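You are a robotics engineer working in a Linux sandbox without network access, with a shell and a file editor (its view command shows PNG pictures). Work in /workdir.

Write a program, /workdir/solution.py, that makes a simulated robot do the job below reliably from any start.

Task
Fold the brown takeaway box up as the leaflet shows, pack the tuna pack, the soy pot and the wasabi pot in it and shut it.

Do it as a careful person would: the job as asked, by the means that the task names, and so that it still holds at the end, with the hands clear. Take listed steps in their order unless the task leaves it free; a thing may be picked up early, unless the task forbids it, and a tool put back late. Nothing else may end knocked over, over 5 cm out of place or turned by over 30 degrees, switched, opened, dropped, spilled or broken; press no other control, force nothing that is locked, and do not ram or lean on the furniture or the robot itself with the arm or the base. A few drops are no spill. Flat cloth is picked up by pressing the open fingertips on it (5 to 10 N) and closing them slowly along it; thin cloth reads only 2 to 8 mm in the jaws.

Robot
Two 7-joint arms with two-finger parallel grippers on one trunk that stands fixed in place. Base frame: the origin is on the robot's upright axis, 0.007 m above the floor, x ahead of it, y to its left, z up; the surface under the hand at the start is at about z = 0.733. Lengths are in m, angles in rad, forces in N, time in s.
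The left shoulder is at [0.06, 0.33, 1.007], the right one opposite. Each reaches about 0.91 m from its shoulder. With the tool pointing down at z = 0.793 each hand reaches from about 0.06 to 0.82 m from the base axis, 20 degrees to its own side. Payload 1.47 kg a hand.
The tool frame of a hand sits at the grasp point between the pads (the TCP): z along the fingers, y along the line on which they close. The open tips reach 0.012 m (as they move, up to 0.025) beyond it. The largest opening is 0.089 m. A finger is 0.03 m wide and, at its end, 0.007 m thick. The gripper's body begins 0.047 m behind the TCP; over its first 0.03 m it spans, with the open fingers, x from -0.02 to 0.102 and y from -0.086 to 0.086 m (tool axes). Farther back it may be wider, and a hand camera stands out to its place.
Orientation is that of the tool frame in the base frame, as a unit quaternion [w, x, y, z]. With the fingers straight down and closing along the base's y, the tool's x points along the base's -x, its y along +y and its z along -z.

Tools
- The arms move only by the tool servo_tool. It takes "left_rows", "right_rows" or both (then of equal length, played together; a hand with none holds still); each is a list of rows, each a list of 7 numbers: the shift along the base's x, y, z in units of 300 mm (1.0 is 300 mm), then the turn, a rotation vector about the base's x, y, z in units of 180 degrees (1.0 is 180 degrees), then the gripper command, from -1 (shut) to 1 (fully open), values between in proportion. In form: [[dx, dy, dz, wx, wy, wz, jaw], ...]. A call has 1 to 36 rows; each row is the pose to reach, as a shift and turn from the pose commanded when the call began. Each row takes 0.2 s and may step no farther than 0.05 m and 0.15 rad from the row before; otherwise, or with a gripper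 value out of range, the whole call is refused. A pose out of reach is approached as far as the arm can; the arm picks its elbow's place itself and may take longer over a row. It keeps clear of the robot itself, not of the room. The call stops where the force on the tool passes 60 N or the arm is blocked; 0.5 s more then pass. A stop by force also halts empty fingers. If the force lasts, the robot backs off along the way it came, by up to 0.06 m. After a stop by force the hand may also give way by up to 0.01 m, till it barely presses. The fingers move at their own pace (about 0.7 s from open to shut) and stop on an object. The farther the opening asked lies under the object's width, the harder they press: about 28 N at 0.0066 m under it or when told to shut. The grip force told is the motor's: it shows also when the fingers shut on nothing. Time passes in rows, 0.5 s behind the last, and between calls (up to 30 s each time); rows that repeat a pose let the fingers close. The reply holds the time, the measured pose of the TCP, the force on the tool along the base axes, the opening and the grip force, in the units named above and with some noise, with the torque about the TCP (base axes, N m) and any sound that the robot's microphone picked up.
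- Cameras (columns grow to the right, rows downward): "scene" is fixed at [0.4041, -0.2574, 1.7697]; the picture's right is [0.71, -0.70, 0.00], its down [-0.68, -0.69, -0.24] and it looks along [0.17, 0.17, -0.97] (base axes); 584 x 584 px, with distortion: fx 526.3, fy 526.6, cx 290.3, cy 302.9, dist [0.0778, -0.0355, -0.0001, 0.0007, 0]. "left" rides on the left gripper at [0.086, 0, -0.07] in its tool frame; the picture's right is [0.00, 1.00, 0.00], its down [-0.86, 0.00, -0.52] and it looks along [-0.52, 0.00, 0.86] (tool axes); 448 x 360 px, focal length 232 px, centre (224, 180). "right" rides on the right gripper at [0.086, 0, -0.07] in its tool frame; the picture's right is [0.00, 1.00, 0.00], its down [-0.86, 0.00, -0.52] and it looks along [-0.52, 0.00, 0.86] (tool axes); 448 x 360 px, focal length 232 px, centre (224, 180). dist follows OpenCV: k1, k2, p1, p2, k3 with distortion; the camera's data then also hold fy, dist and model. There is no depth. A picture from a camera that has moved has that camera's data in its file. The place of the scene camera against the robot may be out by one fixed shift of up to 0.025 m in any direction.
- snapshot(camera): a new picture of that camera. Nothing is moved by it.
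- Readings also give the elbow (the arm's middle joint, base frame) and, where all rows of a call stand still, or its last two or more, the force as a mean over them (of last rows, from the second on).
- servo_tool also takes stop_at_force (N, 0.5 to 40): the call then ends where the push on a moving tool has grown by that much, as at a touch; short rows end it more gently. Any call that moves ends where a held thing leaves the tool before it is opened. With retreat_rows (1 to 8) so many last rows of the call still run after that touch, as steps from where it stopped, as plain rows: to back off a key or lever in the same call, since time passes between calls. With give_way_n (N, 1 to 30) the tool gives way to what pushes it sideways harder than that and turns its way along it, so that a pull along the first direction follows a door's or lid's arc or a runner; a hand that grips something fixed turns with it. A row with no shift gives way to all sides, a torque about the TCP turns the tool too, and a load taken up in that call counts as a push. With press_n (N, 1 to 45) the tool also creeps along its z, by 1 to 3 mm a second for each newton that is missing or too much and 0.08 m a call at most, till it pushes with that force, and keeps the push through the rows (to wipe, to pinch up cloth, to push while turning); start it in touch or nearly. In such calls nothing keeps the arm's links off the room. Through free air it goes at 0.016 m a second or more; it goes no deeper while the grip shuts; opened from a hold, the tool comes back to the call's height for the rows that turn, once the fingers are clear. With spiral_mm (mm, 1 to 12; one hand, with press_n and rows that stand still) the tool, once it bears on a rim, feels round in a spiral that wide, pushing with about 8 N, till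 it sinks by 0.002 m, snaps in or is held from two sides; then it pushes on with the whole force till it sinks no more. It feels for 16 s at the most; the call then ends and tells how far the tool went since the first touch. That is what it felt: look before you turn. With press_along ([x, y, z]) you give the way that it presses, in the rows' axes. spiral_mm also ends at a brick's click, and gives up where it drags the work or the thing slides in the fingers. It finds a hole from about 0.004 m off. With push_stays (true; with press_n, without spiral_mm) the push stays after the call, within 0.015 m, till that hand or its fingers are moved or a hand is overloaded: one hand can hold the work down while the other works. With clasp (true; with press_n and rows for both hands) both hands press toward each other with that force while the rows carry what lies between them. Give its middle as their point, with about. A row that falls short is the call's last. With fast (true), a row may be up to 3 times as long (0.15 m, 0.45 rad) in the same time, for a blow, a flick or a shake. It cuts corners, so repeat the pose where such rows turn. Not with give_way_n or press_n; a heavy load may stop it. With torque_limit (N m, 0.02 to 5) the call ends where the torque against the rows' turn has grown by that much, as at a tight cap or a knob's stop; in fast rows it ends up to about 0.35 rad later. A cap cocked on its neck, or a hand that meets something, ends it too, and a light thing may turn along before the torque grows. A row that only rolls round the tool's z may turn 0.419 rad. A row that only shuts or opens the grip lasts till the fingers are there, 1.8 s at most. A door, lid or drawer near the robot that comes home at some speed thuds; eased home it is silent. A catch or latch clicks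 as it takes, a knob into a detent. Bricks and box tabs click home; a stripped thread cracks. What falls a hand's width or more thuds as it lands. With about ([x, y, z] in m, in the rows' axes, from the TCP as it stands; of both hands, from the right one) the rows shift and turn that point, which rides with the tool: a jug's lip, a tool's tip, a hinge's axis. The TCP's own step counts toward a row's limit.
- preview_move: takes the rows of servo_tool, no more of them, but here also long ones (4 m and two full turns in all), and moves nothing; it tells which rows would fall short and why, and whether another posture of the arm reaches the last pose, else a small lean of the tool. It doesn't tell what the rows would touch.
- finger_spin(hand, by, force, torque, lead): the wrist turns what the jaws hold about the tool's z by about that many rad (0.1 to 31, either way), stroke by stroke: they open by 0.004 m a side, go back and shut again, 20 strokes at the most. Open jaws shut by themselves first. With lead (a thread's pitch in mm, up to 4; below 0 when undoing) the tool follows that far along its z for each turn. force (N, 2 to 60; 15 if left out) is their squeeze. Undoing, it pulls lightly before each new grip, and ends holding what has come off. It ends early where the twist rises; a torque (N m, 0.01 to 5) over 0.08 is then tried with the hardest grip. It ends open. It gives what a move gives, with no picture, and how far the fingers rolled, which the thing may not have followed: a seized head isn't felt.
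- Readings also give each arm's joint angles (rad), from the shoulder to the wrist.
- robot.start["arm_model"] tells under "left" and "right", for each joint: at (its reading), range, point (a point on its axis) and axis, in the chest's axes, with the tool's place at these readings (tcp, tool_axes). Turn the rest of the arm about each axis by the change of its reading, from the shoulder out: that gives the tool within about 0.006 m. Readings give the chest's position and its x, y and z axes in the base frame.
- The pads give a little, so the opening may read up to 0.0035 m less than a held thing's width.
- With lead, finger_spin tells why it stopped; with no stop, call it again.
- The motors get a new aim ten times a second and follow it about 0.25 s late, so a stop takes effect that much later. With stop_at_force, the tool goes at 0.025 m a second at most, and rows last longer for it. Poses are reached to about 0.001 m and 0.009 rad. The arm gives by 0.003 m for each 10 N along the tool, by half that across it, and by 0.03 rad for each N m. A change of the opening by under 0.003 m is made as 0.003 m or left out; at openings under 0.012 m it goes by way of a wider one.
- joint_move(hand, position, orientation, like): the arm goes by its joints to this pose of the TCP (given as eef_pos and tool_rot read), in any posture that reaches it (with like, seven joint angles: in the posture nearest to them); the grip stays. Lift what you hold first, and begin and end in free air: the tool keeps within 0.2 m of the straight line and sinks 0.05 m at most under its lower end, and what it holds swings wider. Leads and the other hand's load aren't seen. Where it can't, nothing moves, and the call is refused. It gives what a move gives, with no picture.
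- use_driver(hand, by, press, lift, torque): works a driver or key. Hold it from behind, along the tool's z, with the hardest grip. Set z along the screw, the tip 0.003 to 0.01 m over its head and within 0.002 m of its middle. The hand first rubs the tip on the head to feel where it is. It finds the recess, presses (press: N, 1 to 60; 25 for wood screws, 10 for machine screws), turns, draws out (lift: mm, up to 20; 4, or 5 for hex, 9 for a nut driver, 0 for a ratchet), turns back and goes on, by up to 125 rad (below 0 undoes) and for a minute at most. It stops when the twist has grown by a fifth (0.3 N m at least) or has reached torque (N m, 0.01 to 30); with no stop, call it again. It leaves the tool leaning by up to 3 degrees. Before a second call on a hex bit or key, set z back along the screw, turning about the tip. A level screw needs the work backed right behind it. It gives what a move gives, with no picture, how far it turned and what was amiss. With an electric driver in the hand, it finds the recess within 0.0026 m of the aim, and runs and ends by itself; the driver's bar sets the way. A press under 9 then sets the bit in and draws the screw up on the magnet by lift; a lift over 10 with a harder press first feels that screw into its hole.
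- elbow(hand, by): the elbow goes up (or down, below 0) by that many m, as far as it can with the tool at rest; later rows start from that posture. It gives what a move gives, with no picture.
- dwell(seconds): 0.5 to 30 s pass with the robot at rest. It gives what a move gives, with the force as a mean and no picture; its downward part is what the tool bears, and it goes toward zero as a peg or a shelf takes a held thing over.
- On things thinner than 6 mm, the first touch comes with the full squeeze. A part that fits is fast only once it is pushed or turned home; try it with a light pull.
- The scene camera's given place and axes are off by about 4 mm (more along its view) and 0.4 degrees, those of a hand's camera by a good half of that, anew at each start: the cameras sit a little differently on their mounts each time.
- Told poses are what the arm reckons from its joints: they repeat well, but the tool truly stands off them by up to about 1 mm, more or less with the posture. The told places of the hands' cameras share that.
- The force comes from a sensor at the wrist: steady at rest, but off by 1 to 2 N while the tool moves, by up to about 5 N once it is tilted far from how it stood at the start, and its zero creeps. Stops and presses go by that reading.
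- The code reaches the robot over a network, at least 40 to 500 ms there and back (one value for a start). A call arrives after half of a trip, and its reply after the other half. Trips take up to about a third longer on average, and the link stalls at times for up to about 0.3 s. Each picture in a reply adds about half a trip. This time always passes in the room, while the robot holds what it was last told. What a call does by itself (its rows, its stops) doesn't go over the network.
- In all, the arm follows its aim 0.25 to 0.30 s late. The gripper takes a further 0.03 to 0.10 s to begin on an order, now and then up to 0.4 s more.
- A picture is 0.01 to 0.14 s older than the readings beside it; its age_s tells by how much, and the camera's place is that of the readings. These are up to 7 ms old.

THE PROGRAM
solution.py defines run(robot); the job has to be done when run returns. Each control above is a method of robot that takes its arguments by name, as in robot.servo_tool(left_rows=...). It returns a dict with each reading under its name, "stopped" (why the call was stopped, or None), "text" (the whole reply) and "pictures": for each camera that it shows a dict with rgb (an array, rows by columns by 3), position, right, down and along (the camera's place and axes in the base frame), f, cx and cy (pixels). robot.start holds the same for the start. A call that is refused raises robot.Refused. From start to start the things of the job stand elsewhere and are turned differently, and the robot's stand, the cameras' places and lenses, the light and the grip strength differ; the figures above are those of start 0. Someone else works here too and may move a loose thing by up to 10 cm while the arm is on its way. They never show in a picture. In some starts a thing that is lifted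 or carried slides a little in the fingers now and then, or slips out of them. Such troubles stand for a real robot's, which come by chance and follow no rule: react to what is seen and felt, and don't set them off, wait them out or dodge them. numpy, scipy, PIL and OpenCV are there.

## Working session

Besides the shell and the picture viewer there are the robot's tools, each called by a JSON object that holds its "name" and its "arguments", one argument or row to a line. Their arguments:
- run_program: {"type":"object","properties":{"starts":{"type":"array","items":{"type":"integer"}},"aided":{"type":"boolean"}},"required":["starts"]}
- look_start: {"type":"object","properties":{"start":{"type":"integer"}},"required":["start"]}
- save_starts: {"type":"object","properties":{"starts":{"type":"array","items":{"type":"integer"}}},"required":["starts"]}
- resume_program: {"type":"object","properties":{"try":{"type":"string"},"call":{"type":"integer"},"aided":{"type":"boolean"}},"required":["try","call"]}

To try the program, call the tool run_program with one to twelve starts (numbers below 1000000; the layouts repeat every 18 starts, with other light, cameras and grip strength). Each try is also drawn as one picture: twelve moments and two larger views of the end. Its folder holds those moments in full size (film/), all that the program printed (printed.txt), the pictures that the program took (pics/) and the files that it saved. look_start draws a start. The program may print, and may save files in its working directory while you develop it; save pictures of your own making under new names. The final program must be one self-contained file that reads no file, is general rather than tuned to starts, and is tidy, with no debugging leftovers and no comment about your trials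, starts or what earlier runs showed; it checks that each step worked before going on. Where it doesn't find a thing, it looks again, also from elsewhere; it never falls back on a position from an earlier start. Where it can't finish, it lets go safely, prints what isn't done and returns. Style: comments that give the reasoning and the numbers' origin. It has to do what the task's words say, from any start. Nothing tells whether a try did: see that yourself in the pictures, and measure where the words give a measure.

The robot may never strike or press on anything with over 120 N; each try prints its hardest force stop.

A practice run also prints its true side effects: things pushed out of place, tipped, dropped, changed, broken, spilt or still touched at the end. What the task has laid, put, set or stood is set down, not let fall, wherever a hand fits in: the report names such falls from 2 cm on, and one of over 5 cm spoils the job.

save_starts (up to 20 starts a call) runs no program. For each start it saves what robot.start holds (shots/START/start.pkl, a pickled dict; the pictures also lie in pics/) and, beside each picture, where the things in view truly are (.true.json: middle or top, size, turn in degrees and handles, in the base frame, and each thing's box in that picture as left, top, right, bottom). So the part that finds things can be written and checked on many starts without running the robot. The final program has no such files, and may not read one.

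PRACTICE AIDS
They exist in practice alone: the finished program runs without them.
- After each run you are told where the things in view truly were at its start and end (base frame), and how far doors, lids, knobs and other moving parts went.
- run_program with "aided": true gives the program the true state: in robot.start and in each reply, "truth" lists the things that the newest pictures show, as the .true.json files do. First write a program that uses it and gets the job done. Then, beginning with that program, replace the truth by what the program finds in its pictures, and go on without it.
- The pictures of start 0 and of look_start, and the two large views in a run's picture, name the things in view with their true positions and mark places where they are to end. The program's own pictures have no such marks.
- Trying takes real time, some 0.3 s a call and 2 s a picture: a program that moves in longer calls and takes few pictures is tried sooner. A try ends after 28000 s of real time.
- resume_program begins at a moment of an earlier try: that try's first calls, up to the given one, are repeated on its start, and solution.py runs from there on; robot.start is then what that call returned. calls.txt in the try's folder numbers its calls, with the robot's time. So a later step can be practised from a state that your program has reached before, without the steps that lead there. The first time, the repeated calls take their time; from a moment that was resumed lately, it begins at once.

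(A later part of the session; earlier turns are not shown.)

```bash
cd /workdir && cat src/e_fold.py src/f_pack.py src/g_run.py src/z_dev.py
```

```text
    # ---------------------------------------------------------------------------- folding

    def hold(self, hand, x, y, R, w=0.0, force=20):
        """Pins the card to the table with the lowest part of the fingertips."""
        spot = -np.sign(np.round(R[2, :2], 2)) * [0.011, w / 2 + FINGER_THICK]
        self.arms.press(hand, self.at([x, y, CARD], R, w, spot), force)

    def peel_blank(self):
        """Nothing gets under flat card. So the near side is pinned while a pad, pushing on the far
        edge, lifts the rest of the blank by friction: that creases the near side enough to leave
        its edge in the air."""
        arms, push = self.arms, 12
        pinning, pad = rot(Z, 30) @ LEFT_HOLDING, leaning(X, 3.5, -Y)
        edge = self.at([SIDE_X + WALL + 0.005, 0, 0], pad, 0.08, (0, -0.04))
        arms.move({"left": self.at([-0.108, 0, 0.1], pinning), "right": edge.shifted(0.07 * Z)})
        self.hold("left", -0.111, 0.006, pinning)
        arms.touch_down("right", edge, 0.006)
        across = self.way(X)
        arms.go("right", arms.aim["right"].shifted(-0.007 * across), step=0.004, rest=0.2)
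        pinned = arms.aim["left"]
        arms.push({"right": -push * across - 2 * Z, "left": 0.6 * push * across - 22 * Z})
        dev.log("peel push", "both")  #DEV
        radius = 2 * SIDE_X + WALL - (arms.measured("right").p - arms.aim["right"].p) @ across
        crease = arms.aim["right"].shifted(-radius * across)
        way = [arms.aim["right"].shifted(z * Z) for z in (0.002, 0.005, 0.01)]
        for angle in (15, 30, 44):
            arms.go("right", way + [crease.shifted(radius * raised(across, a)) for a in (angle - 7, angle)], step=0.015)
            way, felt = [], arms.force("right") @ raised(across, angle)
            dev.log(f"peel {angle}", "right")  #DEV
            if felt < 1:
                break
            radius -= (push - felt) / STIFFNESS
        arms.go("right", crease.shifted(radius * raised(across, angle)), rest=2)
        arms.go("right", [crease.shifted(radius * raised(across, angle * k)) for k in (0.8, 0.6, 0.4)], step=0.03)
        arms.move({"right": arms.aim["right"].shifted(0.025 * across), "left": pinned}, step=0.008, rest=0.2)
        arms.rise("left", 0.03, step=0.01)
        arms.move({"left": self.at([-0.1, 0.02, 0.08], pinning), "right": self.at([0.05, -0.2, 0.14], RIGHT_UPRIGHT)})
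        self.expect(12, 10, "near side")

    def bend(self, crease, outward, depth, camera, start, peak, w=0.0):
        """The right hand gets under a panel's raised edge and pushes the panel over to `peak`
        degrees: with the pad of its outer finger if `w` opens it, else with the shut fingers."""
        R = leaning(outward, 15, camera)
        spot = (0, np.sign(R[:, 1] @ outward) * (w / 2 if w else -FINGER_THICK))
        floor = 0.0015 if w else 0.0035     # of the pushing edge, when the fingers skim the table
        lever = depth - 0.012               # hands and box give about 1 mm a newton, the crease takes 5 N

        def at(out, z):
            return self.at([*crease, z] + outward * out, R, w, spot)

        def pushing(angle):
            return at(lever * cosd(angle) + CARD / 2 * sind(angle),
                      max(floor, lever * sind(angle) + CARD / 2 * (1 - cosd(angle))))

        arms = self.arms
        arms.go("right", [at(depth + 0.015 + w, depth + 0.015), at(depth + 0.012, floor + 0.012)], rest=0.4)
        arms.tare("right")
        arms.go("right", [at(depth + 0.008, floor)] + [pushing(a) for a in range(start, 81, 10)], step=0.005, rest=0.2)
        dev.log("bend 80", "both")  #DEV
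        if np.linalg.norm(arms.force("right")) > 12:    # caught end-on at the edge: going on would crush it
            peak = 80
        arms.go("right", [pushing(a) for a in np.linspace(80, peak, 9)], step=0.008, rest=0.4)
        for _ in range(2):      # makes up for the arm's give; a crease takes its set in some seconds
            missing = np.clip(pushing(peak).p - arms.measured("right").p, -0.006, 0.006)
            arms.go("right", arms.aim["right"].shifted(missing), step=0.003, rest=0.4 if w else 2)
        dev.log("bend peak", "both")  #DEV
        arms.go("right", [pushing(a) for a in np.linspace(peak, 60, 5)] + [at(0.025 + w / 2, depth + 0.02)], step=0.015)
        dev.log("bend rest")  #DEV

    def stand_side(self, side):
        """Bends a side whose edge is in the air till it stands by itself; gives whether it does.
        On the way its ears meet the flat walls and are levered outward."""
        name, ears = SIDE_NAME[side] + " side", [f"{SIDE_NAME[side]} {end} ear" for end in ("front", "back")]
        self.hold("left", -side * 0.04, -0.004, LEFT_HOLDING, force=26)
        self.locate()
        if self.box[name] < 4:
            self.arms.rise("left", 0.07)
            return False
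        self.bend((side * SIDE_X, -0.02), side * X, WALL, -Y, 0, 90, w=0.04)
        self.bend((side * SIDE_X, -0.02), side * X, WALL, -Y, 20, 156)
        self.arms.move({"left": [self.arms.relaxed("left").shifted(0.03 * Z), self.at([0, 0.05, 0.1], LEFT_HOLDING, 0.05)],
                        "right": [self.at([side * 0.12, -0.12, 0.1], RIGHT_UPRIGHT), self.at([0.08, -0.16, 0.12], RIGHT_UPRIGHT)]})
        self.expect(-15, 15, *ears)
        return self.folded(87, 6, name)

    def fold_near_side(self):
        for _ in range(4):
            self.peel_blank()
            self.arms.move({"left": self.at([0.04, 0, 0.05], LEFT_HOLDING),
                            "right": self.at([-0.13, -0.16, 0.1], RIGHT_UPRIGHT)})
            if self.stand_side(NEAR):
                return
        raise Trouble("the near side would not come up")

    def swing(self, hand, path, angle):
        """One hand has the near side in its jaws and swings the blank up along `path` against a
        panel that the other pins, which leaves that panel with its edge in the air."""
        arms, other = self.arms, HANDS[hand == "left"]
        if not 0.001 < arms.grip(hand, 0) < 0.006:
            raise Trouble("the jaws did not close on the near side")
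        grip = arms.aim[hand]
        arms.go(hand, [path(grip, a) for a in np.linspace(0, angle, 10)], rest=2)
        dev.log("swing", "both")  #DEV
        arms.go(hand, [path(grip, a) for a in np.linspace(angle, 0.45 * angle, 4)])
        arms.move({hand: [path(grip, a) for a in np.linspace(0.45 * angle, 0, 5)],
                   other: [arms.relaxed(other).shifted(z * Z) for z in np.linspace(0, 0.035, 5)]})
        arms.grip(hand, 0.04)
        dev.log("swung")  #DEV

    def fold_far_side(self):
        arms = self.arms
        jaws = rot(Y, -15) @ leaning(Y, 30, -Y)
        arms.go("left", self.at([-0.105, 0.055, 0.08], jaws, 0.05))
        arms.go("right", self.at([0.108, -0.05, 0.06], RIGHT_HOLDING))
        self.hold("right", 0.108, -0.05, RIGHT_HOLDING)
        arms.go("left", self.at([-0.093, 0.03, 0.025], jaws, 0.04))
        near, far, axis = self.box.point([-SIDE_X, 0, CARD / 2]), self.box.point([SIDE_X, 0, CARD / 2]), self.way(Y)

        def path(grip, angle):      # the hand turns less than the floor, to stay off the other one
            return grip.swung(near, axis, 0.4 * angle).shifted(far + rot(axis, angle) @ (near - far) - near)

        self.swing("left", path, 50)
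        self.expect(20, 10, "far side")
        self.expect(78, 8, "near side")
        arms.move({"left": [self.at([-0.105, 0.055, 0.08], jaws, 0.04), self.at([-0.04, 0.02, 0.09], LEFT_HOLDING)],
                   "right": self.at([0.14, -0.12, 0.11], RIGHT_UPRIGHT)})
        if not self.stand_side(FAR):
            raise Trouble("the far side would not come up")
        self.expect(81, 8, "far side")

    def fold_ear(self, hand, side, end, R, start, peak):
        """Sweeps an ear round its upright crease with shut fingers; gives whether it was felt."""
        half_x, half_y = np.abs(R[:2, :2]) @ [FINGER_WIDE, FINGER_THICK]

        def pushing(angle):     # the fingers' nearest corner lies on the ear, 42 mm from its crease
            x = 0.091 - 0.042 * sind(angle) + half_x * np.clip(2 * cosd(angle), -1, 1)
            y = EAR_Y + 0.042 * cosd(angle) + (half_y + CARD / 2) * np.clip(2 * sind(angle), 0, 1)
            return self.at([side * x, end * y, 0.03], R)

        self.arms.go(hand, [pushing(start).shifted(0.05 * Z), pushing(start)], rest=0.4)
        self.arms.tare(hand)
        self.arms.go(hand, [pushing(a) for a in np.linspace(start, peak, 16)], step=0.01, rest=4)
        dev.log("ear peak", hand)  #DEV
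        self.arms.go(hand, [pushing(a) for a in np.linspace(peak, 70, 5)] + [pushing(70).shifted(0.05 * Z)], step=0.02)
        dev.log("ear rest")  #DEV
        return self.folded(0.6 * peak, 8, f"{SIDE_NAME[side]} {'front' if end > 0 else 'back'} ear")

    def fold_back_ears(self):
        self.hold("left", 0, 0.048, LEFT_HOLDING, 0.06)
        self.arms.go("right", self.at([0.13, -0.2, 0.12], RIGHT_FOLDING))
        self.locate()
        for side in (FAR, NEAR):
            if not self.fold_ear("right", side, -1, RIGHT_FOLDING, -45, 140):
                raise Trouble("a back ear would not fold")

    def fold_front_ears(self):
        arms = self.arms
        arms.rise("left", 0.04)
        arms.go("left", self.at([0, 0.13, 0.1], LEFT_HOLDING, 0.06))
        arms.move({"left": self.at([0.05, 0.17, 0.1], LEFT_FOLDING), "right": self.at([0, -0.04, 0.09], RIGHT_HOLDING, 0.06)})
        self.hold("right", 0, -0.05, RIGHT_HOLDING, 0.06)
        self.locate()
        for side in (FAR, NEAR):
            if not self.fold_ear("left", side, 1, LEFT_FOLDING, -45, 140):
                raise Trouble("a front ear would not fold")

    def crease_front(self):
        arms = self.arms
        arms.rise("right", 0.04)
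        arms.move({"left": self.at([-0.02, 0.15, 0.1], LEFT_HOLDING),
                   "right": [self.at([x, -0.07, 0.09], RIGHT_HOLDING, 0.05) for x in (0, -0.09)]})
        self.locate()
        self.hold("left", -0.02, 0.143, LEFT_HOLDING)
        arms.go("right", self.at([-SIDE_X, -0.05, 0.025], RIGHT_HOLDING, 0.05))
        crease, axis = self.box.point([0, END_Y, CARD / 2]), self.way(-X)
        self.swing("right", lambda grip, angle: grip.swung(crease, axis, angle), 38)
        self.expect(12, 6, "front")
        arms.move({"left": self.at([0, 0.2, 0.12], LEFT_FOLDING),
                   "right": [self.at([-0.09, -0.07, 0.09], RIGHT_HOLDING, 0.05), self.at([0, -0.04, 0.09], RIGHT_HOLDING, 0.06)]})
        self.hold("right", 0, -0.05, RIGHT_HOLDING, 0.06)
        self.locate()

    def right_sides(self):
        """A worn crease stays wherever it is left within some degrees, and the sides have been
        pulled outward since; the front wall only locks over upright ones."""
        for side in (FAR, NEAR):
            def at(out, z):
                return self.at([side * (SIDE_X + CARD / 2 + FINGER_WIDE + out), 0.04, z], LEFT_FOLDING)

            self.arms.go("left", [at(0.025, 0.085), at(0.025, 0.03)])
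            self.arms.go("left", at(-0.003, 0.03), step=0.008, rest=2)
            dev.log("nudge", "left")  #DEV
            self.arms.go("left", [at(0.01, 0.03), at(0.01, 0.085)], step=0.02)
        self.expect(87, 5, "near side", "far side")
        self.arms.go("left", self.at([0, 0.2, 0.12], LEFT_FOLDING))
        self.locate()

    def raise_front(self):
        """Lifts the front wall and folds its upper part in over the ears."""
        R = leaning(Y, 15, X)

        def at(out, z):
            return self.at([0, END_Y + out, z], R, 0, (0, FINGER_THICK))

        def pushing(angle):
            lever = np.interp(angle, [20, 60], [0.1, 0.092])
            return at(lever * cosd(angle) + CARD / 2 * sind(angle),
                      max(0.005, lever * sind(angle) + CARD / 2 * (1 - cosd(angle))))

        arms = self.arms
        arms.go("left", [at(0.12, 0.1), at(0.12, 0.008)])
        arms.go("left", [pushing(a) for a in range(0, 91, 10)], step=0.008)
        dev.log("front 90", "left")  #DEV
        over = [at(-0.044 * sind(a) + CARD / 2 * cosd(a), 0.0535 + 0.04 * cosd(a)) for a in (23, 35, 53, 65)]
        # Pressed down close behind the wall's top, the first of its two creases takes a set too.
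        flat = [at(-0.03, 0.064), at(-0.022, 0.058), at(-0.021, 0.053), at(-0.021, 0.045)]
        arms.go("left", over, step=0.005)
        dev.log("over", "left")  #DEV
        arms.go("left", flat, step=0.004, rest=4)
        dev.log("flat", "left")  #DEV
        arms.go("left", [at(-0.025, 0.07), at(0, 0.09), at(0.07, 0.09)], step=0.015)
        dev.log("rest")  #DEV

    def lock_front(self):
        """The open jaws roll the inner wall down over the ears and squeeze it home."""
        def outer_pad(out, z, lean, w):
            return self.at([0, END_Y + CARD / 2 + out, z], leaning(Y, lean, X), w, (0, -w / 2))

        arms = self.arms
        arms.go("left", [outer_pad(0.1, 0.07, 52, 0.055), outer_pad(0.085, 0.04, 52, 0.055)])
        roll = [(0.03, 0.04, 52, 0.055), (0.002, 0.04, 52, 0.055), (0.001, 0.04, 25, 0.05),
                (0.001, 0.038, 0, 0.045), (0.001, 0.025, 0, 0.037), (0.001, 0.013, 0, 0.028)]
        arms.go("left", [outer_pad(*pose) for pose in roll], step=0.008, turn=0.1)
        dev.log("roll", "left")  #DEV
        arms.go("left", outer_pad(0, 0.009, 0, 0.02), rest=0.4)
        dev.log("squeeze", "left")  #DEV
        arms.go("left", outer_pad(-0.007, 0.009, 0, 0), rest=0.4)
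        dev.log("squeeze", "left", arms.reply["left_finger_force"])  #DEV
        arms.rise("right", 0.02)
        dev.log("free", "left")  #DEV
        for f in (35, 45, 60):
            arms.reply = self.robot.finger_spin(hand="left", by=0.1 if f != 45 else -0.1, force=f)
            arms.told = {h: arms.measured(h) for h in HANDS}
            dev.log(f"spin {f}", "left", arms.reply["left_tool_rot"])  #DEV
            w = arms.grip("left", 0)
            dev.log("regrip", "left")  #DEV
            if w < 0.012: break
        arms.grip("left", 0.03)
        arms.rise("left", 0.07)
        arms.press("left", self.at([0, 0.087, RIM], LEFT_UPRIGHT), 28, 0.012)
        dev.log("seat", "left")  #DEV
        arms.rise("left", 0.03)
        self.expect(90, 1, "front", "near side", "far side", "near front ear", "far front ear")
        self.expect(93, 3, "top")
        self.expect(87, 3, "inner")

    def grip_front(self):
        self.arms.go("left", [self.at([0, 0.088, z], LEFT_UPRIGHT, 0.04) for z in (0.08, 0.014)])
        if not 0.006 < self.arms.grip("left", 0) < 0.013:
            raise Trouble("the jaws did not close on the front wall")

    def bring_box_near(self):
        """With the front wall up there is room to draw the box to where the left hand reaches its lid."""
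        arms = self.arms
        self.grip_front()
        arms.rise("right", 0.03)
        arms.go("right", [self.at([0, -0.05, 0.09], RIGHT_HOLDING, 0.06), self.at([0, -0.2, 0.14], RIGHT_FOLDING)])
        goal = self.work_place(min(-0.14, self.tray_y - 0.125), 0.11)
        middle = self.box.point([0, 0, 0])
        grip = arms.aim["left"].swung(middle, Z, -self.box["yaw"]).shifted((goal - middle) * [1, 1, 0])
        arms.move({"left": grip, "right": arms.aim["right"].shifted((goal - middle) * [1, 1, 0])}, step=0.012, rest=0.4)
        self.box.update(zip(("x", "y", "yaw"), goal))
        self.locate()

    def crease_lid(self):
        arms = self.arms
        for side in (FAR, NEAR):
            self.fold_ear("right", side, -1, RIGHT_FOLDING, 55, 150)
        arms.rise("right", 0.1)
        across, grip, tip = self.way(X), arms.aim["left"], 35
        foot, hinge = self.box.point([0, END_Y + CARD / 2, 0]), np.array([0, -END_Y, CARD / 2])

        def tipped(pose, angle=tip):
            return pose.swung(foot, -across, angle)

        def on_lid(x, out, rise, w, slant=0):
            along = raised(-Y, rise)
            return self.at(hinge + x * X + out * along, frame(-along * cosd(slant) - X * sind(slant), X), w)

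        arms.go("right", tipped(on_lid(0.11, 0.31, -2, 0.07)))
        arms.go("left", [tipped(grip, a) for a in np.linspace(0, tip, 6)])
        for side, slant, peak in ((FAR, 0, 60), (NEAR, -20, 95)):
            arms.go("right", [tipped(on_lid(side * 0.108, out, -2, 0.07, slant)) for out in (0.29, 0.186)], step=0.03)
            if not 0.001 < arms.grip("right", 0) < 0.006:
                raise Trouble("the jaws did not close on a wing")
            dev.log("wing pinch", "right")  #DEV
            wing, along = on_lid(side * 0.108, 0.186, -2, 0, slant), self.way(raised(-Y, -2))
            crease = self.box.point(hinge + side * WING_X * X)
            twist = [tipped(wing.swung(crease, side * along, a)) for a in np.linspace(0, peak, 9)]
            arms.go("right", twist, rest=2)
            dev.log("wing twist", "right")  #DEV
            arms.go("right", twist[:3:-1])
            arms.grip("right", 0.03)
            arms.go("right", arms.aim["right"].shifted(0.105 * self.way(raised(-Y, tip - 2))))
        arms.go("right", [tipped(on_lid(0, out, -2, 0.07)) for out in (0.29, 0.235)], step=0.03)
        if not 0.001 < arms.grip("right", 0) < 0.006:
            raise Trouble("the jaws did not close on the flap")

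        def on_flap(rise, fold):
            crease = self.box.point(hinge + (WALL + LID) * raised(-Y, rise))
            return on_lid(0, 0.235, rise, 0).swung(crease, -across, fold)

        angles = np.linspace(tip, 0, 8)
        arms.move({"left": [tipped(grip, a) for a in angles],
                   "right": [tipped(on_flap(tip - a, -4), a) for a in angles]}, step=0.02)
        arms.go("right", [on_flap(a, -4) for a in np.linspace(tip, 93, 8)], step=0.03, rest=4)
        dev.log("back up", "right")  #DEV
        arms.go("right", [on_flap(a, 0) for a in np.linspace(93, 25, 8)], step=0.03)
        twist = [on_flap(25, a) for a in np.linspace(0, 60, 7)]
        arms.go("right", twist, step=0.025, rest=2)
        arms.go("right", twist[:2:-1])
        arms.grip("right", 0.05)
        arms.go("right", arms.aim["right"].shifted(-0.06 * arms.aim["right"].R[:, 2]))
        arms.grip("left", 0.04)
        arms.move({"left": self.at([0, 0.1, 0.14], LEFT_UPRIGHT, 0.04), "right": self.at([0.1, -0.36, 0.22], RIGHT_UPRIGHT)})
        dev.log("lid creased")  #DEV
        self.expect(25, 10, "back")
        self.expect(-2, 3, "lid")
        self.expect(30, 8, "far wing", "flap")
        self.expect(51, 8, "near wing")
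        self.locate()

    def fold_wing_and_flap(self):
        arms = self.arms
        arms.go("left", [self.at([0, -0.05, 0.14], LEFT_HOLDING), self.at([-0.02, -0.19, 0.11], LEFT_HOLDING)])
        self.hold("left", -0.02, -0.182, LEFT_HOLDING)
        dev.log("lid held", "left")  #DEV
        self.bend((WING_X, -0.255), X, TUCK, -Y, 0, 163)
        arms.go("right", self.at([0.1, -0.38, 0.09], RIGHT_UPRIGHT))
        self.bend((0, -(END_Y + WALL + LID)), -Y, TUCK, X, 0, 163)
        arms.go("right", arms.aim["right"].shifted(0.15 * Z - 0.05 * self.way(Y)))
        arms.rise("left", 0.15, step=0.02)
        arms.go("left", self.at([0, 0.1, 0.18], LEFT_HOLDING))
        if not self.folded(96, 6, "far wing", "flap"):
            raise Trouble("the far wing or the flap would not fold")

    # ---------------------------------------------------------------------------- packing

    def see_goods(self, middle, half):
        level = self.box["z"] + TRAY_FLOOR + GOODS_HEIGHT / 2
        found = find_goods(self.look(["left"])[0], np.array([*middle[:2], level]), half, self.grey["left"])
        dev.goods(found)  #DEV
        return found

    def pack(self, name, spot):
        arms = self.arms
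        eye = self.goods[name].middle + 0.24 * Z
        arms.go("left", looking_down(eye, -90), rest=0.4)
        thing = self.see_goods(eye, 0.2)[name]
        camera = thing.along if name == TUNA else -Y
        if name == SOY:
            camera = np.cross(Z, self.goods[WASABI].middle - thing.middle)
        camera = camera * np.sign(camera @ [0.3, -1, 0])
        wide = thing.width + 0.016
        grip = tips_at(thing.middle - 0.005 * Z, frame(-Z, camera), wide)
        arms.go("left", grip.shifted(0.05 * Z), rest=0.4)
        self.see_goods(thing.middle, 0.1)
        arms.go("left", grip, step=0.015)
        width = arms.grip("left", thing.width - 0.008)
        dev.log("grip", "left", arms.reply["left_finger_force"])  #DEV
        down = self.at([*spot, CARD + GOODS_HEIGHT / 2 - 0.005], frame(-Z, -Y), wide).opened(arms.aim["left"].w)
        arms.go("left", [arms.aim["left"].shifted(0.075 * Z), down.shifted(0.075 * Z)], step=0.025)
        dev.log("carried", "left", dev.T[name])  #DEV
        dev.say(arms.touch_down("left", down, 0.008))
        arms.grip("left", width + 0.009)
        dev.log("set", "left", dev.T[name])  #DEV
        arms.rise("left", 0.1, step=0.02)

    def pack_all(self):
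        for name, spot in ((TUNA, (-0.032, -0.003)), (SOY, (0.034, -0.033)), (WASABI, (0.034, 0.027))):
            self.pack(name, spot)
        self.arms.go("left", looking_down(self.box.point([0, 0, 0.25]), -90), rest=0.4)
        self.see_goods(self.box.point([0, 0, 0]), 0.15)
        self.locate()

    # --------------------------------------------------------------------------- shutting

    def tuck_wing(self):
        arms, w = self.arms, 0.068
        arms.go("left", self.at([0, 0.088, 0.14], leaning(Y, 35, X)))
        arms.press("left", self.at([0, 0.088, RIM], leaning(Y, 35, X), 0, (0, -FINGER_THICK)), 25, 0.011)

        def under(y, z):
            return self.at([-0.078, y, z], leaning(-Y, 30, -Y), w, (-0.014, 0))

        def tucking(angle, part):
            along, outside = raised(-Y, angle), raised(-Y, angle - 90)
            jaws = X * cosd(30 * part) + outside * sind(30 * part)
            fingers = raised(Y, -60)
            fingers = unit(fingers - jaws * (fingers @ jaws))
            R = frame(fingers, np.cross(fingers, jaws))
            on_lid = CARD / 2 - w / 2 * jaws @ outside + 0.014 * abs(R[:, 0] @ outside)
            on_wing = -0.112 + 0.041 * part + w / 2 * jaws[0] - 0.014 * abs(R[0, 0])
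            out = np.interp(angle, [90, 130], [0.15, 0.13])
            return self.at([on_wing, -END_Y, WALL + CARD / 2] + out * along + on_lid * outside, R, w)

        lift = [under(-END_Y - CARD / 2 - 0.208 * cosd(a), CARD / 2 + 0.208 * sind(a)) for a in np.linspace(15, 90, 10)]
        arms.go("right", [under(-0.36, 0.2), under(-0.34, 0.06)] + lift, step=0.025)
        arms.tare("right")
        for angle, part in ((100, 0), (102, 0.5), (104, 1), (115, 1), (125, 1), (135, 1), (145, 1), (155, 1)):
            arms.go("right", tucking(angle, part), step=0.012)
            dev.log(f"tuck {angle}", "right")  #DEV
            if np.linalg.norm(arms.force("right")) > 15:
                raise Trouble("a wing did not go in")
        free = arms.aim["right"].shifted(self.way([-0.015, 0, 0.002]))
        arms.go("right", free, step=0.005)
        arms.go("right", [free.shifted(self.way([0, -0.04, 0.06])), free.shifted(self.way([0, -0.04, 0.11]))], step=0.02)
        arms.move({"left": [arms.relaxed("left").shifted(0.006 * Z), self.at([0, 0.2, 0.1], leaning(Y, 35, X))],
                   "right": [arms.aim["right"], self.at([0, 0.02, 0.2], RIGHT_HOLDING)]})
        dev.log("tucked")  #DEV
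        self.expect(89, 3, "back", "near wing")
        self.expect(62, 8, "lid")
        self.locate()

    def press_lid(self):
        arms = self.arms
        for angle in (60, 75, 85, 90.5):
            arms.go("right", self.at([0, -END_Y + 0.14 * sind(angle), RIM + 0.14 * cosd(angle)], RIGHT_HOLDING, 0,
                                     (0.012 * np.sign(angle - 70), 0)), step=0.01)
            dev.log(f"lid {angle}", "right")  #DEV
        arms.rise("right", 0.15, step=0.015, rest=1)
        self.expect(90, 8, "lid")
        self.locate()


def run(robot):
    job = dev.begin(robot)  #DEV
    for name in STEPS:
        if dev.stage(job, name):  #DEV
            try:
                getattr(job, name)()
            except Trouble as e:
                dev.log("TROUBLE " + str(e), "both"); job.look(CAMERAS); break
    dev.stage(job, 'end')  #DEV
STEPS = 'survey place_blank calibrate fold_near_side fold_far_side fold_back_ears fold_front_ears crease_front right_sides raise_front lock_front bring_box_near crease_lid fold_wing_and_flap pack_all tuck_wing press_lid'.split()

import pickle, base64, traceback
np.set_printoptions(precision=4, suppress=True, linewidth=220)
class Spy:
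    def __init__(s, r): s.r = r; s.start = r.start; s.Refused = r.Refused; dev.note(r.start)
    def __getattr__(s, k):
        f = getattr(s.r, k)
        def g(**a):
            dev.n += 1
            try: rep = f(**a)
            except s.Refused as e: dev.say('   REFUSED', k, str(e)[:300]); raise
            dev.note(rep)
            if k not in ('snapshot', 'preview_move'):
                odd = [l[:200] for l in rep['text'].split('\n') if not l.startswith(('t:', 'stops so far', 'left_', 'right_', 'chest', 'left joints allow', 'right joints allow')) and 'as much as was asked' not in l]
                if odd: dev.say('   !', dev.n, odd)
                if any('out of reach' in l for l in odd): dev.say({h: rep[h + '_joint angles'] for h in HANDS})
                dev.trace.append((dev.n, {k: v for k, v in rep.items() if k.startswith(('left_', 'right_')) or k == 't'}, dev.ang()))
            return rep
        return g
SHORT = {'left side': 'far side', 'right side': 'near side', 'left front ear': 'far front ear', 'right front ear': 'near front ear', 'left back ear': 'far back ear', 'right back ear': 'near back ear', 'front wall': 'front', 'wall top': 'top', 'inner wall': 'inner', 'back wall': 'back', 'lid': 'lid', 'lid flap': 'flap', 'left lid wing': 'far wing', 'right lid wing': 'near wing'}
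def abbr(k): return ''.join(w[0] for w in k.split()) if ' ' in k else k[:3]
class dev:
    n = 0; T = {}; LOG = open('log.txt', 'w'); trace = []; told = {}
    def say(*a): print(*a, file=dev.LOG, flush=True)
    def note(rep):
        for t in dev.T.values(): t['old'] = True
        for t in rep.get('truth', []):
            k = t['name'].replace('brown takeaway box ', ''); dev.T[SHORT.get(k, k)] = dict(t)
    def ang(): return {k: t['now'] for k, t in sorted(dev.T.items()) if 'now' in t}
    def changes():
        out = []
        for k, v in dev.ang().items():
            if abs(v - dev.told.get(k, 0)) >= 1.5: out.append(f'{abbr(k)}={v:.0f}'); dev.told[k] = v
        return ' '.join(out)
    def off():
        b = dev.T.get('brown takeaway box'); B = dev.job.box
        if not b: return ''
        e = B.local(np.array(b['centre'])) * 1000
        return f"box{'~' if b.get('old') else ''}({e[0]:.1f},{e[1]:.1f},{e[2]-1.5:.1f},{wrap(b['yaw']-180-B['yaw']):.1f}" + (f",tilt {b['tilt']})" if b.get('tilt') else ')')
    def log(tag, hand=None, *more):
        A = dev.job.arms; s = ''
        for h in (HANDS if hand == 'both' else [hand] if hand else []):
            e = (A.measured(h).p - A.aim[h].p) * 1000; F = A.force(h)
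            s += f" {h[0].upper()} e({e[0]:.0f},{e[1]:.0f},{e[2]:.0f}) F({F[0]:.1f},{F[1]:.1f},{F[2]:.1f}) w{A.measured(h).w*1000:.1f}"
        dev.say(f'{dev.n} {tag}{s}', dev.off(), dev.changes(), *more)
    def fit(views, matches, result):
        k = np.cumsum([0] + [len(m[0]) for m in matches])
        dev.q = ' '.join(f'{v.camera[0]}{(np.abs(result.fun[a:b]) < 1.5).sum()}/{b - a}' for v, a, b in zip(views, k, k[1:]))
    def keep(job, views):
        pickle.dump((dict(job.box), dict(job.creases), {k: v.copy() for k, v in job.mounts.items()}, [(v.camera, v.picture) for v in views], dev.T, job.grey), open(f'look{dev.n:03d}.pkl', 'wb'))
    def located(job, doubt):
        B = job.box
        dev.say(f"{dev.n}  LOC ({B['x']:.3f},{B['y']:.3f},{B['yaw']:.1f})", dev.off(), dev.q, *([f"+-({doubt['x']*1000:.1f},{doubt['y']*1000:.1f},{doubt['yaw']:.2f})"] + [f"{abbr(k)}:{B[k]:.0f}/{dev.ang().get(k, -99):.0f}" for k in job.creases if k in doubt and doubt[k] < 1.5 and job.creases[k][1] > 3] if doubt else []))
    def goods(found):
        for k, g in found.items():
            t = dev.T.get(k)
            dev.say('   ', k, g.middle[:2], np.round([g.length * 1000, g.width * 1000], 1), *([np.round((g.middle - t['centre']) * 1000, 1), t['size'], round(wrap(np.degrees(np.arctan2(g.along[1], g.along[0])) - t['yaw'], 180), 1) if k == TUNA else ''] if t else []))
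    def begin(robot):
        job = dev.job = Job(Spy(robot)); dev.on = STATE is None
        if STATE:
            dev.n, d, a, dev.T = pickle.loads(base64.b64decode(STATE))
            job.box = Box(d.pop('box')); job.goods = {k: Thing(*v) for k, v in d.pop('goods').items()}; job.__dict__.update(d)
            job.arms.aim = {h: Pose(*v) for h, v in a[0].items()}; job.arms.zero = a[1]; job.arms.told = {h: Pose(*v) for h, v in a[-1 if len(a) > 2 else 0].items()}
        return job
    def stage(job, name):
        if name == FIRST: dev.on = True
        if not dev.on: return False
        d = {k: v for k, v in job.__dict__.items() if k not in ('robot', 'arms')}; d['box'] = dict(job.box); d['goods'] = {k: tuple(v) for k, v in d.get('goods', {}).items()}
        pickle.dump((dev.n, d, ({h: tuple(p) for h, p in job.arms.aim.items()}, job.arms.zero, {h: tuple(p) for h, p in job.arms.told.items()}), dev.T), open(f'state_{name}.pkl', 'wb'))
        pickle.dump(dev.trace, open('trace.pkl', 'wb'))
        dev.say(f"== {name} call {dev.n} t {job.arms.reply['t']}", dev.off(), ' '.join(f'{abbr(k)}={v:.0f}' for k, v in dev.ang().items() if abs(v) > 1.5))
        if name == LAST: dev.on = False
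        return dev.on
```

```bash
cd /workdir && cat src/b_vision.py; cat ed.py kin.py; ls runs | tail
```

```text
# ------------------------------------------------------------------------------------ vision

class View:
    """A picture with its camera. `mounts` holds each camera's error: a shift and a small turn."""

    def __init__(self, camera, picture, mounts):
        self.camera, self.picture, self.mounts = camera, picture, mounts
        self.axes = np.array([picture[key] for key in ("right", "down", "along")])
        self.rgb = cv2.GaussianBlur(picture["rgb"].astype(np.float32), (0, 0), 0.7) + 5
        # Card has about 0.45 more of this than the grey table, in any light and any shade.
        self.warmth = np.log(self.rgb[..., 0] / self.rgb[..., 2])
        self.light = np.log(self.rgb.mean(axis=2))

    def eye(self):
        return self.picture["position"] + self.mounts[self.camera][:3] @ self.axes

    def seen(self, points):
        """Points in the camera's own axes."""
        d = (points - self.eye()) @ self.axes.T
        return d + np.cross(d, self.mounts[self.camera][3:])

    def pixel_size(self, points):
        return np.abs(self.seen(points)[..., 2]) / self.picture["f"]

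    def sample(self, layer, points):
        """A layer of the picture at a 2-D array of points; NaN for those out of sight."""
        c, d = self.picture, self.seen(points)
        depth = np.maximum(d[..., 2], 1e-4)
        x, y = np.clip(d[..., 0] / depth, -1.2, 1.2), np.clip(d[..., 1] / depth, -1.2, 1.2)
        k1, k2, p1, p2, k3 = c.get("dist", np.zeros(5))
        r2 = x * x + y * y
        radial = 1 + r2 * (k1 + r2 * (k2 + r2 * k3))
        u = c["cx"] + c["f"] * (x * radial + 2 * p1 * x * y + p2 * (r2 + 2 * x * x))
        v = c["cy"] + c.get("fy", c["f"]) * (y * radial + p1 * (r2 + 2 * y * y) + 2 * p2 * x * y)
        return cv2.remap(layer, np.float32(u - 0.5), np.float32(v - 0.5), cv2.INTER_LINEAR,
                         borderValue=(np.nan,) * 3)


def level_grid(middle, half, cell):
    """A square grid of points round a middle, rows along x and columns along y."""
    steps = np.arange(-round(half / cell), round(half / cell) + 1) * cell
    return middle + steps[:, None, None] * X + steps[None, :, None] * Y


def outline_in(view, box):
    """The edge samples that bound the box in this view: their numbers, places, directions, the
    way out of the card across the line of sight, and how far the card's thickness shows that way."""
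    places, directions, normals = box.edges()
    eye = view.eye()
    out = unit(np.cross(directions, places - eye))
    margin = np.maximum(0.004, 3 * view.pixel_size(places))[:, None]
    ahead, behind = (box.covers(eye, places + way * margin * out) for way in (1, -1))
    out[ahead] *= -1
    keep = (ahead != behind) & ~box.covers(eye, places + 0.0003 * out)
    keep &= np.isfinite(view.sample(view.light, places[None])[0])
    return (np.flatnonzero(keep), places[keep], directions[keep], out[keep],
            CARD / 2 * np.abs(dot(normals, out))[keep])


def search_box(box, views, reach, turn):
    """Moves the box to the place within this reach and turn where its outline best parts warm
    from grey; good to about one cell."""
    cell = 0.005
    middle, steps = box.point([0, 0, CARD]), round(reach / cell)
    turns = np.arange(-turn, turn + 1, 2.0)
    score = np.zeros((len(turns), 2 * steps + 1, 2 * steps + 1), np.float32)
    for view in views:
        _, places, _, out, _ = outline_in(view, box)
        eye, pair = view.eye(), []
        for way in (-1, 1):     # a point just inside and one just outside, cast on the table
            rays = (places + way * 1.3 * cell * out - eye)[::2]
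            pair.append(eye + rays * (middle[2] - eye[2]) / np.minimum(rays[:, 2:], -1e-6) - middle)
        pairs = np.stack(pair, axis=1)
        pairs = pairs[np.linalg.norm(pairs, axis=2).max(axis=1) < 0.44]
        warmth = view.sample(view.warmth, level_grid(middle, 0.45 + steps * cell, cell))
        windows = np.lib.stride_tricks.sliding_window_view(warmth, score.shape[1:])
        for k, angle in enumerate(turns):
            for inside, outside in np.rint((pairs @ rot(Z, angle).T + 0.45) / cell).astype(int):
                step = windows[inside[0], inside[1]] - windows[outside[0], outside[1]]
                score[k] += np.fmin(np.fmax(step, 0.05), 0.3)
    moves = np.stack(np.meshgrid(turns, *[np.arange(-steps, steps + 1) * cell] * 2, indexing="ij"), -1)
    score -= np.abs(moves) @ [0.05, 20, 20]     # of equally good places, take the nearest
    for key, change in zip(("yaw", "x", "y"), moves.reshape(-1, 3)[score.argmax()]):
        box[key] += change


def match_edges(view, box, reach):
    """Seeks the card's edge near each sample of the outline. Gives the samples' numbers, the
    planes of sight on which they were found (camera axes), the thickness shown and the accuracy."""
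    numbers, places, directions, out, thickness = outline_in(view, box)
    if not len(numbers):
        return numbers, places, thickness, thickness
    pixel = view.pixel_size(places)[:, None]
    offsets = np.linspace(-1, 1, 41) * np.maximum(reach, 2.5 * pixel)
    line = places[:, None] + (thickness[:, None] + offsets)[..., None] * out[:, None]

    def beside(layer, by):
        points = line + by[..., None] * out[:, None]
        return np.mean([view.sample(layer, points + t * directions[:, None])
                        for t in (-0.0017, 0, 0.0017)], axis=0)

    gap = np.maximum(1.5 * pixel, reach / 8)
    step = np.nan_to_num(beside(view.warmth, -gap) - beside(view.warmth, gap))
    # Where it is much darker outside, that is a black finger in front of the card.
    step[beside(view.light, 2 * gap + 0.002) < beside(view.light, -2 * gap) - 0.8] = 0
    best = step.argmax(axis=1)
    height = step.max(axis=1)
    close = np.abs(offsets - offsets[np.arange(len(best)), best][:, None]) < 1.5 * gap
    weight = np.maximum(step - 0.7 * height[:, None], 0) * close + 1e-9
    found = (line * weight[..., None]).sum(axis=1) / weight.sum(axis=1)[:, None]
    planes = unit(np.cross(view.seen(found), view.seen(found + 0.01 * directions)))
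    planes *= np.sign(dot(planes, view.seen(found + 0.01 * out)))[:, None]
    good = (height > 0.14) & (best > 1) & (best < 39)
    return numbers[good], planes[good], thickness[good], np.hypot(0.0006, 0.4 * pixel[good, 0])


# How far the cameras may sit from their told places (m) and axes (rad), by the robot's data sheet.
MOUNT_PLAY = {"scene": [0.015] * 3 + [0.007] * 3, **dict.fromkeys(HANDS, [0.0025] * 3 + [0.004] * 3)}


def fit_box(box, views, play, calibrate=False):
    """Fits the entries named in `play` (with how far each may be out), and on request the
    cameras' mounts, to the card's edges. Gives how uncertain each entry still is."""
    mounts = views[0].mounts
    cameras = list(mounts) if calibrate else []
    start = np.concatenate([[box[key] for key in play]] + [mounts[camera] for camera in cameras])
    spread = np.concatenate([list(play.values())] + [MOUNT_PLAY[camera] for camera in cameras])

    def errors(change, matches):
        values = start + change * spread
        box.update(zip(play, values))
        mounts.update(zip(cameras, values[len(play):].reshape(-1, 6)))
        places = box.edges()[0]
        misfit = np.concatenate([(dot(view.seen(places[numbers]), planes) + thickness) / accuracy
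                                 for view, (numbers, planes, thickness, accuracy) in zip(views, matches)])
        # Cauchy's loss, so that the edges of an arm in the way count for little.
        return np.concatenate([np.sign(misfit) * np.sqrt(2 * np.log1p(misfit ** 2 / 2)), 2 * change])

    change = np.zeros(len(start))
    for reach in (0.012, 0.007, 0.004, 0.003):
        matches = [match_edges(view, box, reach) for view in views]
        result = least_squares(errors, change, args=(matches,), x_scale="jac", ftol=1e-4, max_nfev=20)
        change = result.x
        errors(change, matches)
    dev.fit(views, matches, result)  #DEV
    return dict(zip(play, 2 * spread * np.sqrt(np.diag(np.linalg.inv(result.jac.T @ result.jac)))))


def shows_at(box, views, name, angle):
    """Whether there is card where a panel would be at another angle, and where the box as it is
    thought to be has none."""
    places = Box(box, **{name: angle}).edges()[0][EDGE_PANEL == list(PANELS).index(name)]
    places = 0.7 * places + 0.3 * places.mean(axis=0)
    excess = np.concatenate([(view.sample(view.warmth, places[None])[0] - grey_warmth(view))
                             [~box.covers(view.eye(), places)] for view in views])
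    dev.say("    shows", name, (excess > 0.25).sum(), (excess <= 0.25).sum())  #DEV
    return (excess > 0.25).sum() > (excess <= 0.25).sum() + 5


def table_front(views, z):
    """The table's front edge as (x at y = 0, slope): the longest straight step from the dark
    floor to the lighter top."""
    cell, middle = 0.004, np.array([0.35, -0.1, z])
    grid = level_grid(middle, 0.45, cell)
    steps = np.zeros(grid.shape[:2], np.float32)
    for view in views:
        blue = np.log(view.sample(view.rgb, grid)[..., 2])
        warmth = view.sample(view.warmth, grid)
        grey = np.abs(warmth - grey_warmth(view)) < 0.17
        steps[3:-3] += np.nan_to_num(np.clip(blue[6:] - blue[:-6], 0, 0.7)) * grey[6:]
    ys, columns = grid[0, :, 1], np.arange(grid.shape[1])
    lines = [(x, slope) for x in np.arange(0.12, 0.56, cell) for slope in np.arange(-0.4, 0.4, 0.01)]
    return max(lines, key=lambda line: steps[
        np.rint((line[0] + line[1] * ys - grid[0, 0, 0]) / cell).astype(int), columns].sum())


def grey_warmth(view):
    """The warmth of grey things in this picture: they are the coolest of what is not dark."""
    return np.percentile(view.warmth[view.light > np.median(view.light) - 0.3], 15)


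TUNA, SOY, WASABI = GOODS = ("tuna pack", "soy pot", "wasabi pot")


class Thing(NamedTuple):
    middle: np.ndarray
    along: np.ndarray       # the direction of its length
    length: float
    width: float


def find_goods(view, middle, half, grey):
    """The goods seen in a level square at their half height: a red block, a black and a green
    disc. `grey` is the table's colour in this camera."""
    cell = 0.001
    grid = level_grid(middle, half, cell)
    r, g, b = np.moveaxis(view.sample(view.rgb, grid) / grey, -1, 0)
    masks = {TUNA: (r > 1.55 * g) & (b > 0.72 * g),
             WASABI: (g > 1.15 * r) & (g > 1.7 * b),
             SOY: (g < 0.5) & (r < 1.5 * g) & (g < 1.5 * b)}
    unseen = cv2.dilate(np.uint8(np.isnan(g)), np.ones((5, 5))) > 0
    found = {}
    for name, mask in masks.items():
        mask = cv2.morphologyEx(np.uint8(mask), cv2.MORPH_CLOSE, disc(7))
        mask = cv2.morphologyEx(mask, cv2.MORPH_OPEN, disc(7))
        blobs = [cv2.convexHull(c) for c in cv2.findContours(mask, cv2.RETR_EXTERNAL, cv2.CHAIN_APPROX_NONE)[0]
                 if cv2.contourArea(c) > 250 and not unseen[c[:, 0, 1], c[:, 0, 0]].any()]
        # A label may part a thing in two.
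        blobs += [cv2.convexHull(np.vstack([a, c])) for i, a in enumerate(blobs) for c in blobs[:i]]
        best = 1.0
        for blob in blobs:
            corners = cv2.boxPoints(cv2.minAreaRect(blob))[:, ::-1] * cell
            short, long = sorted(np.diff(corners[:3], axis=0), key=np.linalg.norm)
            length, width = np.linalg.norm(long), np.linalg.norm(short)
            shape = np.array([length, width, cv2.contourArea(blob) * cell ** 2 / (length * width)])
            usual = (0.102, 0.051, 0.95) if name == TUNA else (0.048, 0.046, 0.8)
            misfit = np.abs((shape - usual) / (0.018, 0.014, 0.1)).max()
            if misfit < best:
                best = misfit
                found[name] = Thing(grid[0, 0] + [*corners.mean(axis=0), 0], unit([*long, 0]), length, width)
    return found


def disc(size):
    return cv2.getStructuringElement(cv2.MORPH_ELLIPSE, (size, size))

def sub(f,*pairs):
    f='/workdir/src/'+f; s=open(f).read()
    for a,b in zip(pairs[::2],pairs[1::2]):
        assert s.count(a)==1,(s.count(a),a)
        s=s.replace(a,b)
    open(f,'w').write(s)
import pickle,numpy as np
from scipy.spatial.transform import Rotation as Rot
from scipy.optimize import least_squares
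S=pickle.load(open('/workdir/shots/1/start.pkl','rb'))
M=S['arm_model']
C=np.array(S['chest position'])
def fk(h,q,pts=False):
    m=M[h]; R=np.eye(3); t=np.zeros(3); P=[]
    for ax,at,p,a in zip(m['axis'],m['at'],m['point'],q):
        r=Rot.from_rotvec(np.array(ax)/np.linalg.norm(ax)*(a-at)).as_matrix(); p=np.array(p)
        P.append(C+t+R@p)
        t=t+R@(p-r@p); R=R@r
    p=C+t+R@np.array(m['tcp']); Rt=R@Rot.from_matrix(np.array(m['tool_axes']).T).as_matrix()
    return (p,Rt,P) if pts else (p,Rt)
def ik(h,p,R,q0=None):
    m=M[h]; q0=np.array(m['at']) if q0 is None else np.array(q0)
    lo,hi=np.array(m['range']).T
    def f(q):
        a,b=fk(h,q); return np.r_[a-p,0.2*Rot.from_matrix(b@R.T).as_rotvec(),1e-4*(q-q0)]
    r=least_squares(f,np.clip(q0,lo+1e-3,hi-1e-3),bounds=(lo,hi)); return r.x,np.linalg.norm(r.fun[:6])
048_start64
048_start8
049_start64
050_start19
050_start64
050_start8
051_start19
051_start64
051_start8
052_start64
```

```bash
cd /workdir; ls runs/051_start19 runs/052_start64; N=052 ./L "" . 220 | tail -30
```

```text
runs/051_start19:
calls.txt
film
film.png
log.txt
look019.pkl
look031.pkl
look060.pkl
look076.pkl
look098.pkl
look114.pkl
look123.pkl
look130.pkl
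look137.pkl
look149.pkl
look156.pkl
look163.pkl
look169.pkl
look189.pkl
look199.pkl
look233.pkl
look239.pkl
look245.pkl
look274.pkl
look299.pkl
look340.pkl
pics
printed.txt
solution.py
state_bring_box_near.pkl
state_calibrate.pkl
state_crease_front.pkl
state_crease_lid.pkl
state_end.pkl
state_fold_back_ears.pkl
state_fold_far_side.pkl
state_fold_front_ears.pkl
state_fold_near_side.pkl
state_fold_wing_and_flap.pkl
state_lock_front.pkl
state_pack_all.pkl
state_place_blank.pkl
state_raise_front.pkl
state_right_sides.pkl
state_survey.pkl
state_tuck_wing.pkl
trace.pkl

runs/052_start64:
calls.txt
film
film.png
log.txt
look232.pkl
pics
printed.txt
solution.py
state_bring_box_near.pkl
state_crease_lid.pkl
state_lock_front.pkl
trace.pkl
runs/052_start64
== lock_front call 206 t 375
208 roll L e(-0,-3,4) F(0.5,-2.1,3.4) w28.4 box(0.2,-1.6,0.4,-0.0) fbe=81 ffe=90 fs=90 fro=90 inn=54 nbe=82 nfe=90 ns=90 top=97
209 squeeze L e(-0,-3,6) F(-0.8,-1.7,6.1) w23.7 box(0.2,-1.6,0.4,-0.0) inn=62
210 squeeze L e(-0,-5,6) F(0.7,-4.9,5.5) w22.4 box(0.2,-1.6,0.4,-0.0) inn=64 21.1
   ! 211 ['held r 1
212 free L e(0,-4,6) F(-2.3,-0.9,7.9) w22.0 box(0.2,-0.6,0.4,-0.0) inn=66 top=95
   ! 213 ['fingers rolled: 0.105', 'strokes: 1']
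213 spin 35 L e(-1,-2,7) F(-0.5,-1.0,1.7) w34.0 box(-8.7,4.3,0.4,-5.0) inn=56 top=92 [0.012, 0.999, -0.05, 0.001]
214 regrip L e(0,-2,5) F(-2.1,0.9,7.9) w21.1 box(-2.8,1.4,0.4,-1.0) inn=77 top=86
   ! 215 ['fingers rolled: -0.087', 'strokes: 1', 'stopped: the grip shut on nothing']
215 spin 45 L e(-1,0,3) F(0.1,-0.3,0.4) w9.2 box(3.2,-2.6,0.4,3.0) inn=104 top=76 [-0.001, 1.0, 0.026, 0.001]
216 regrip L e(-0,-1,3) F(0.2,0.2,4.6) w9.7 box(-0.8,-3.6,0.4,-0.0) 
   ! 220 ['heard: click, click']
223 seat L e(4,-6,19) F(-0.4,0.0,22.2) box(-0.8,-2.6,0.4,-0.0) inn=91 top=88
== bring_box_near call 224 t 426
232  LOC (0.459,-0.139,-0.4) box(-0.8,-1.6,0.4,0.4) l41/83 r192/198 s241/248
== crease_lid call 232 t 434
```

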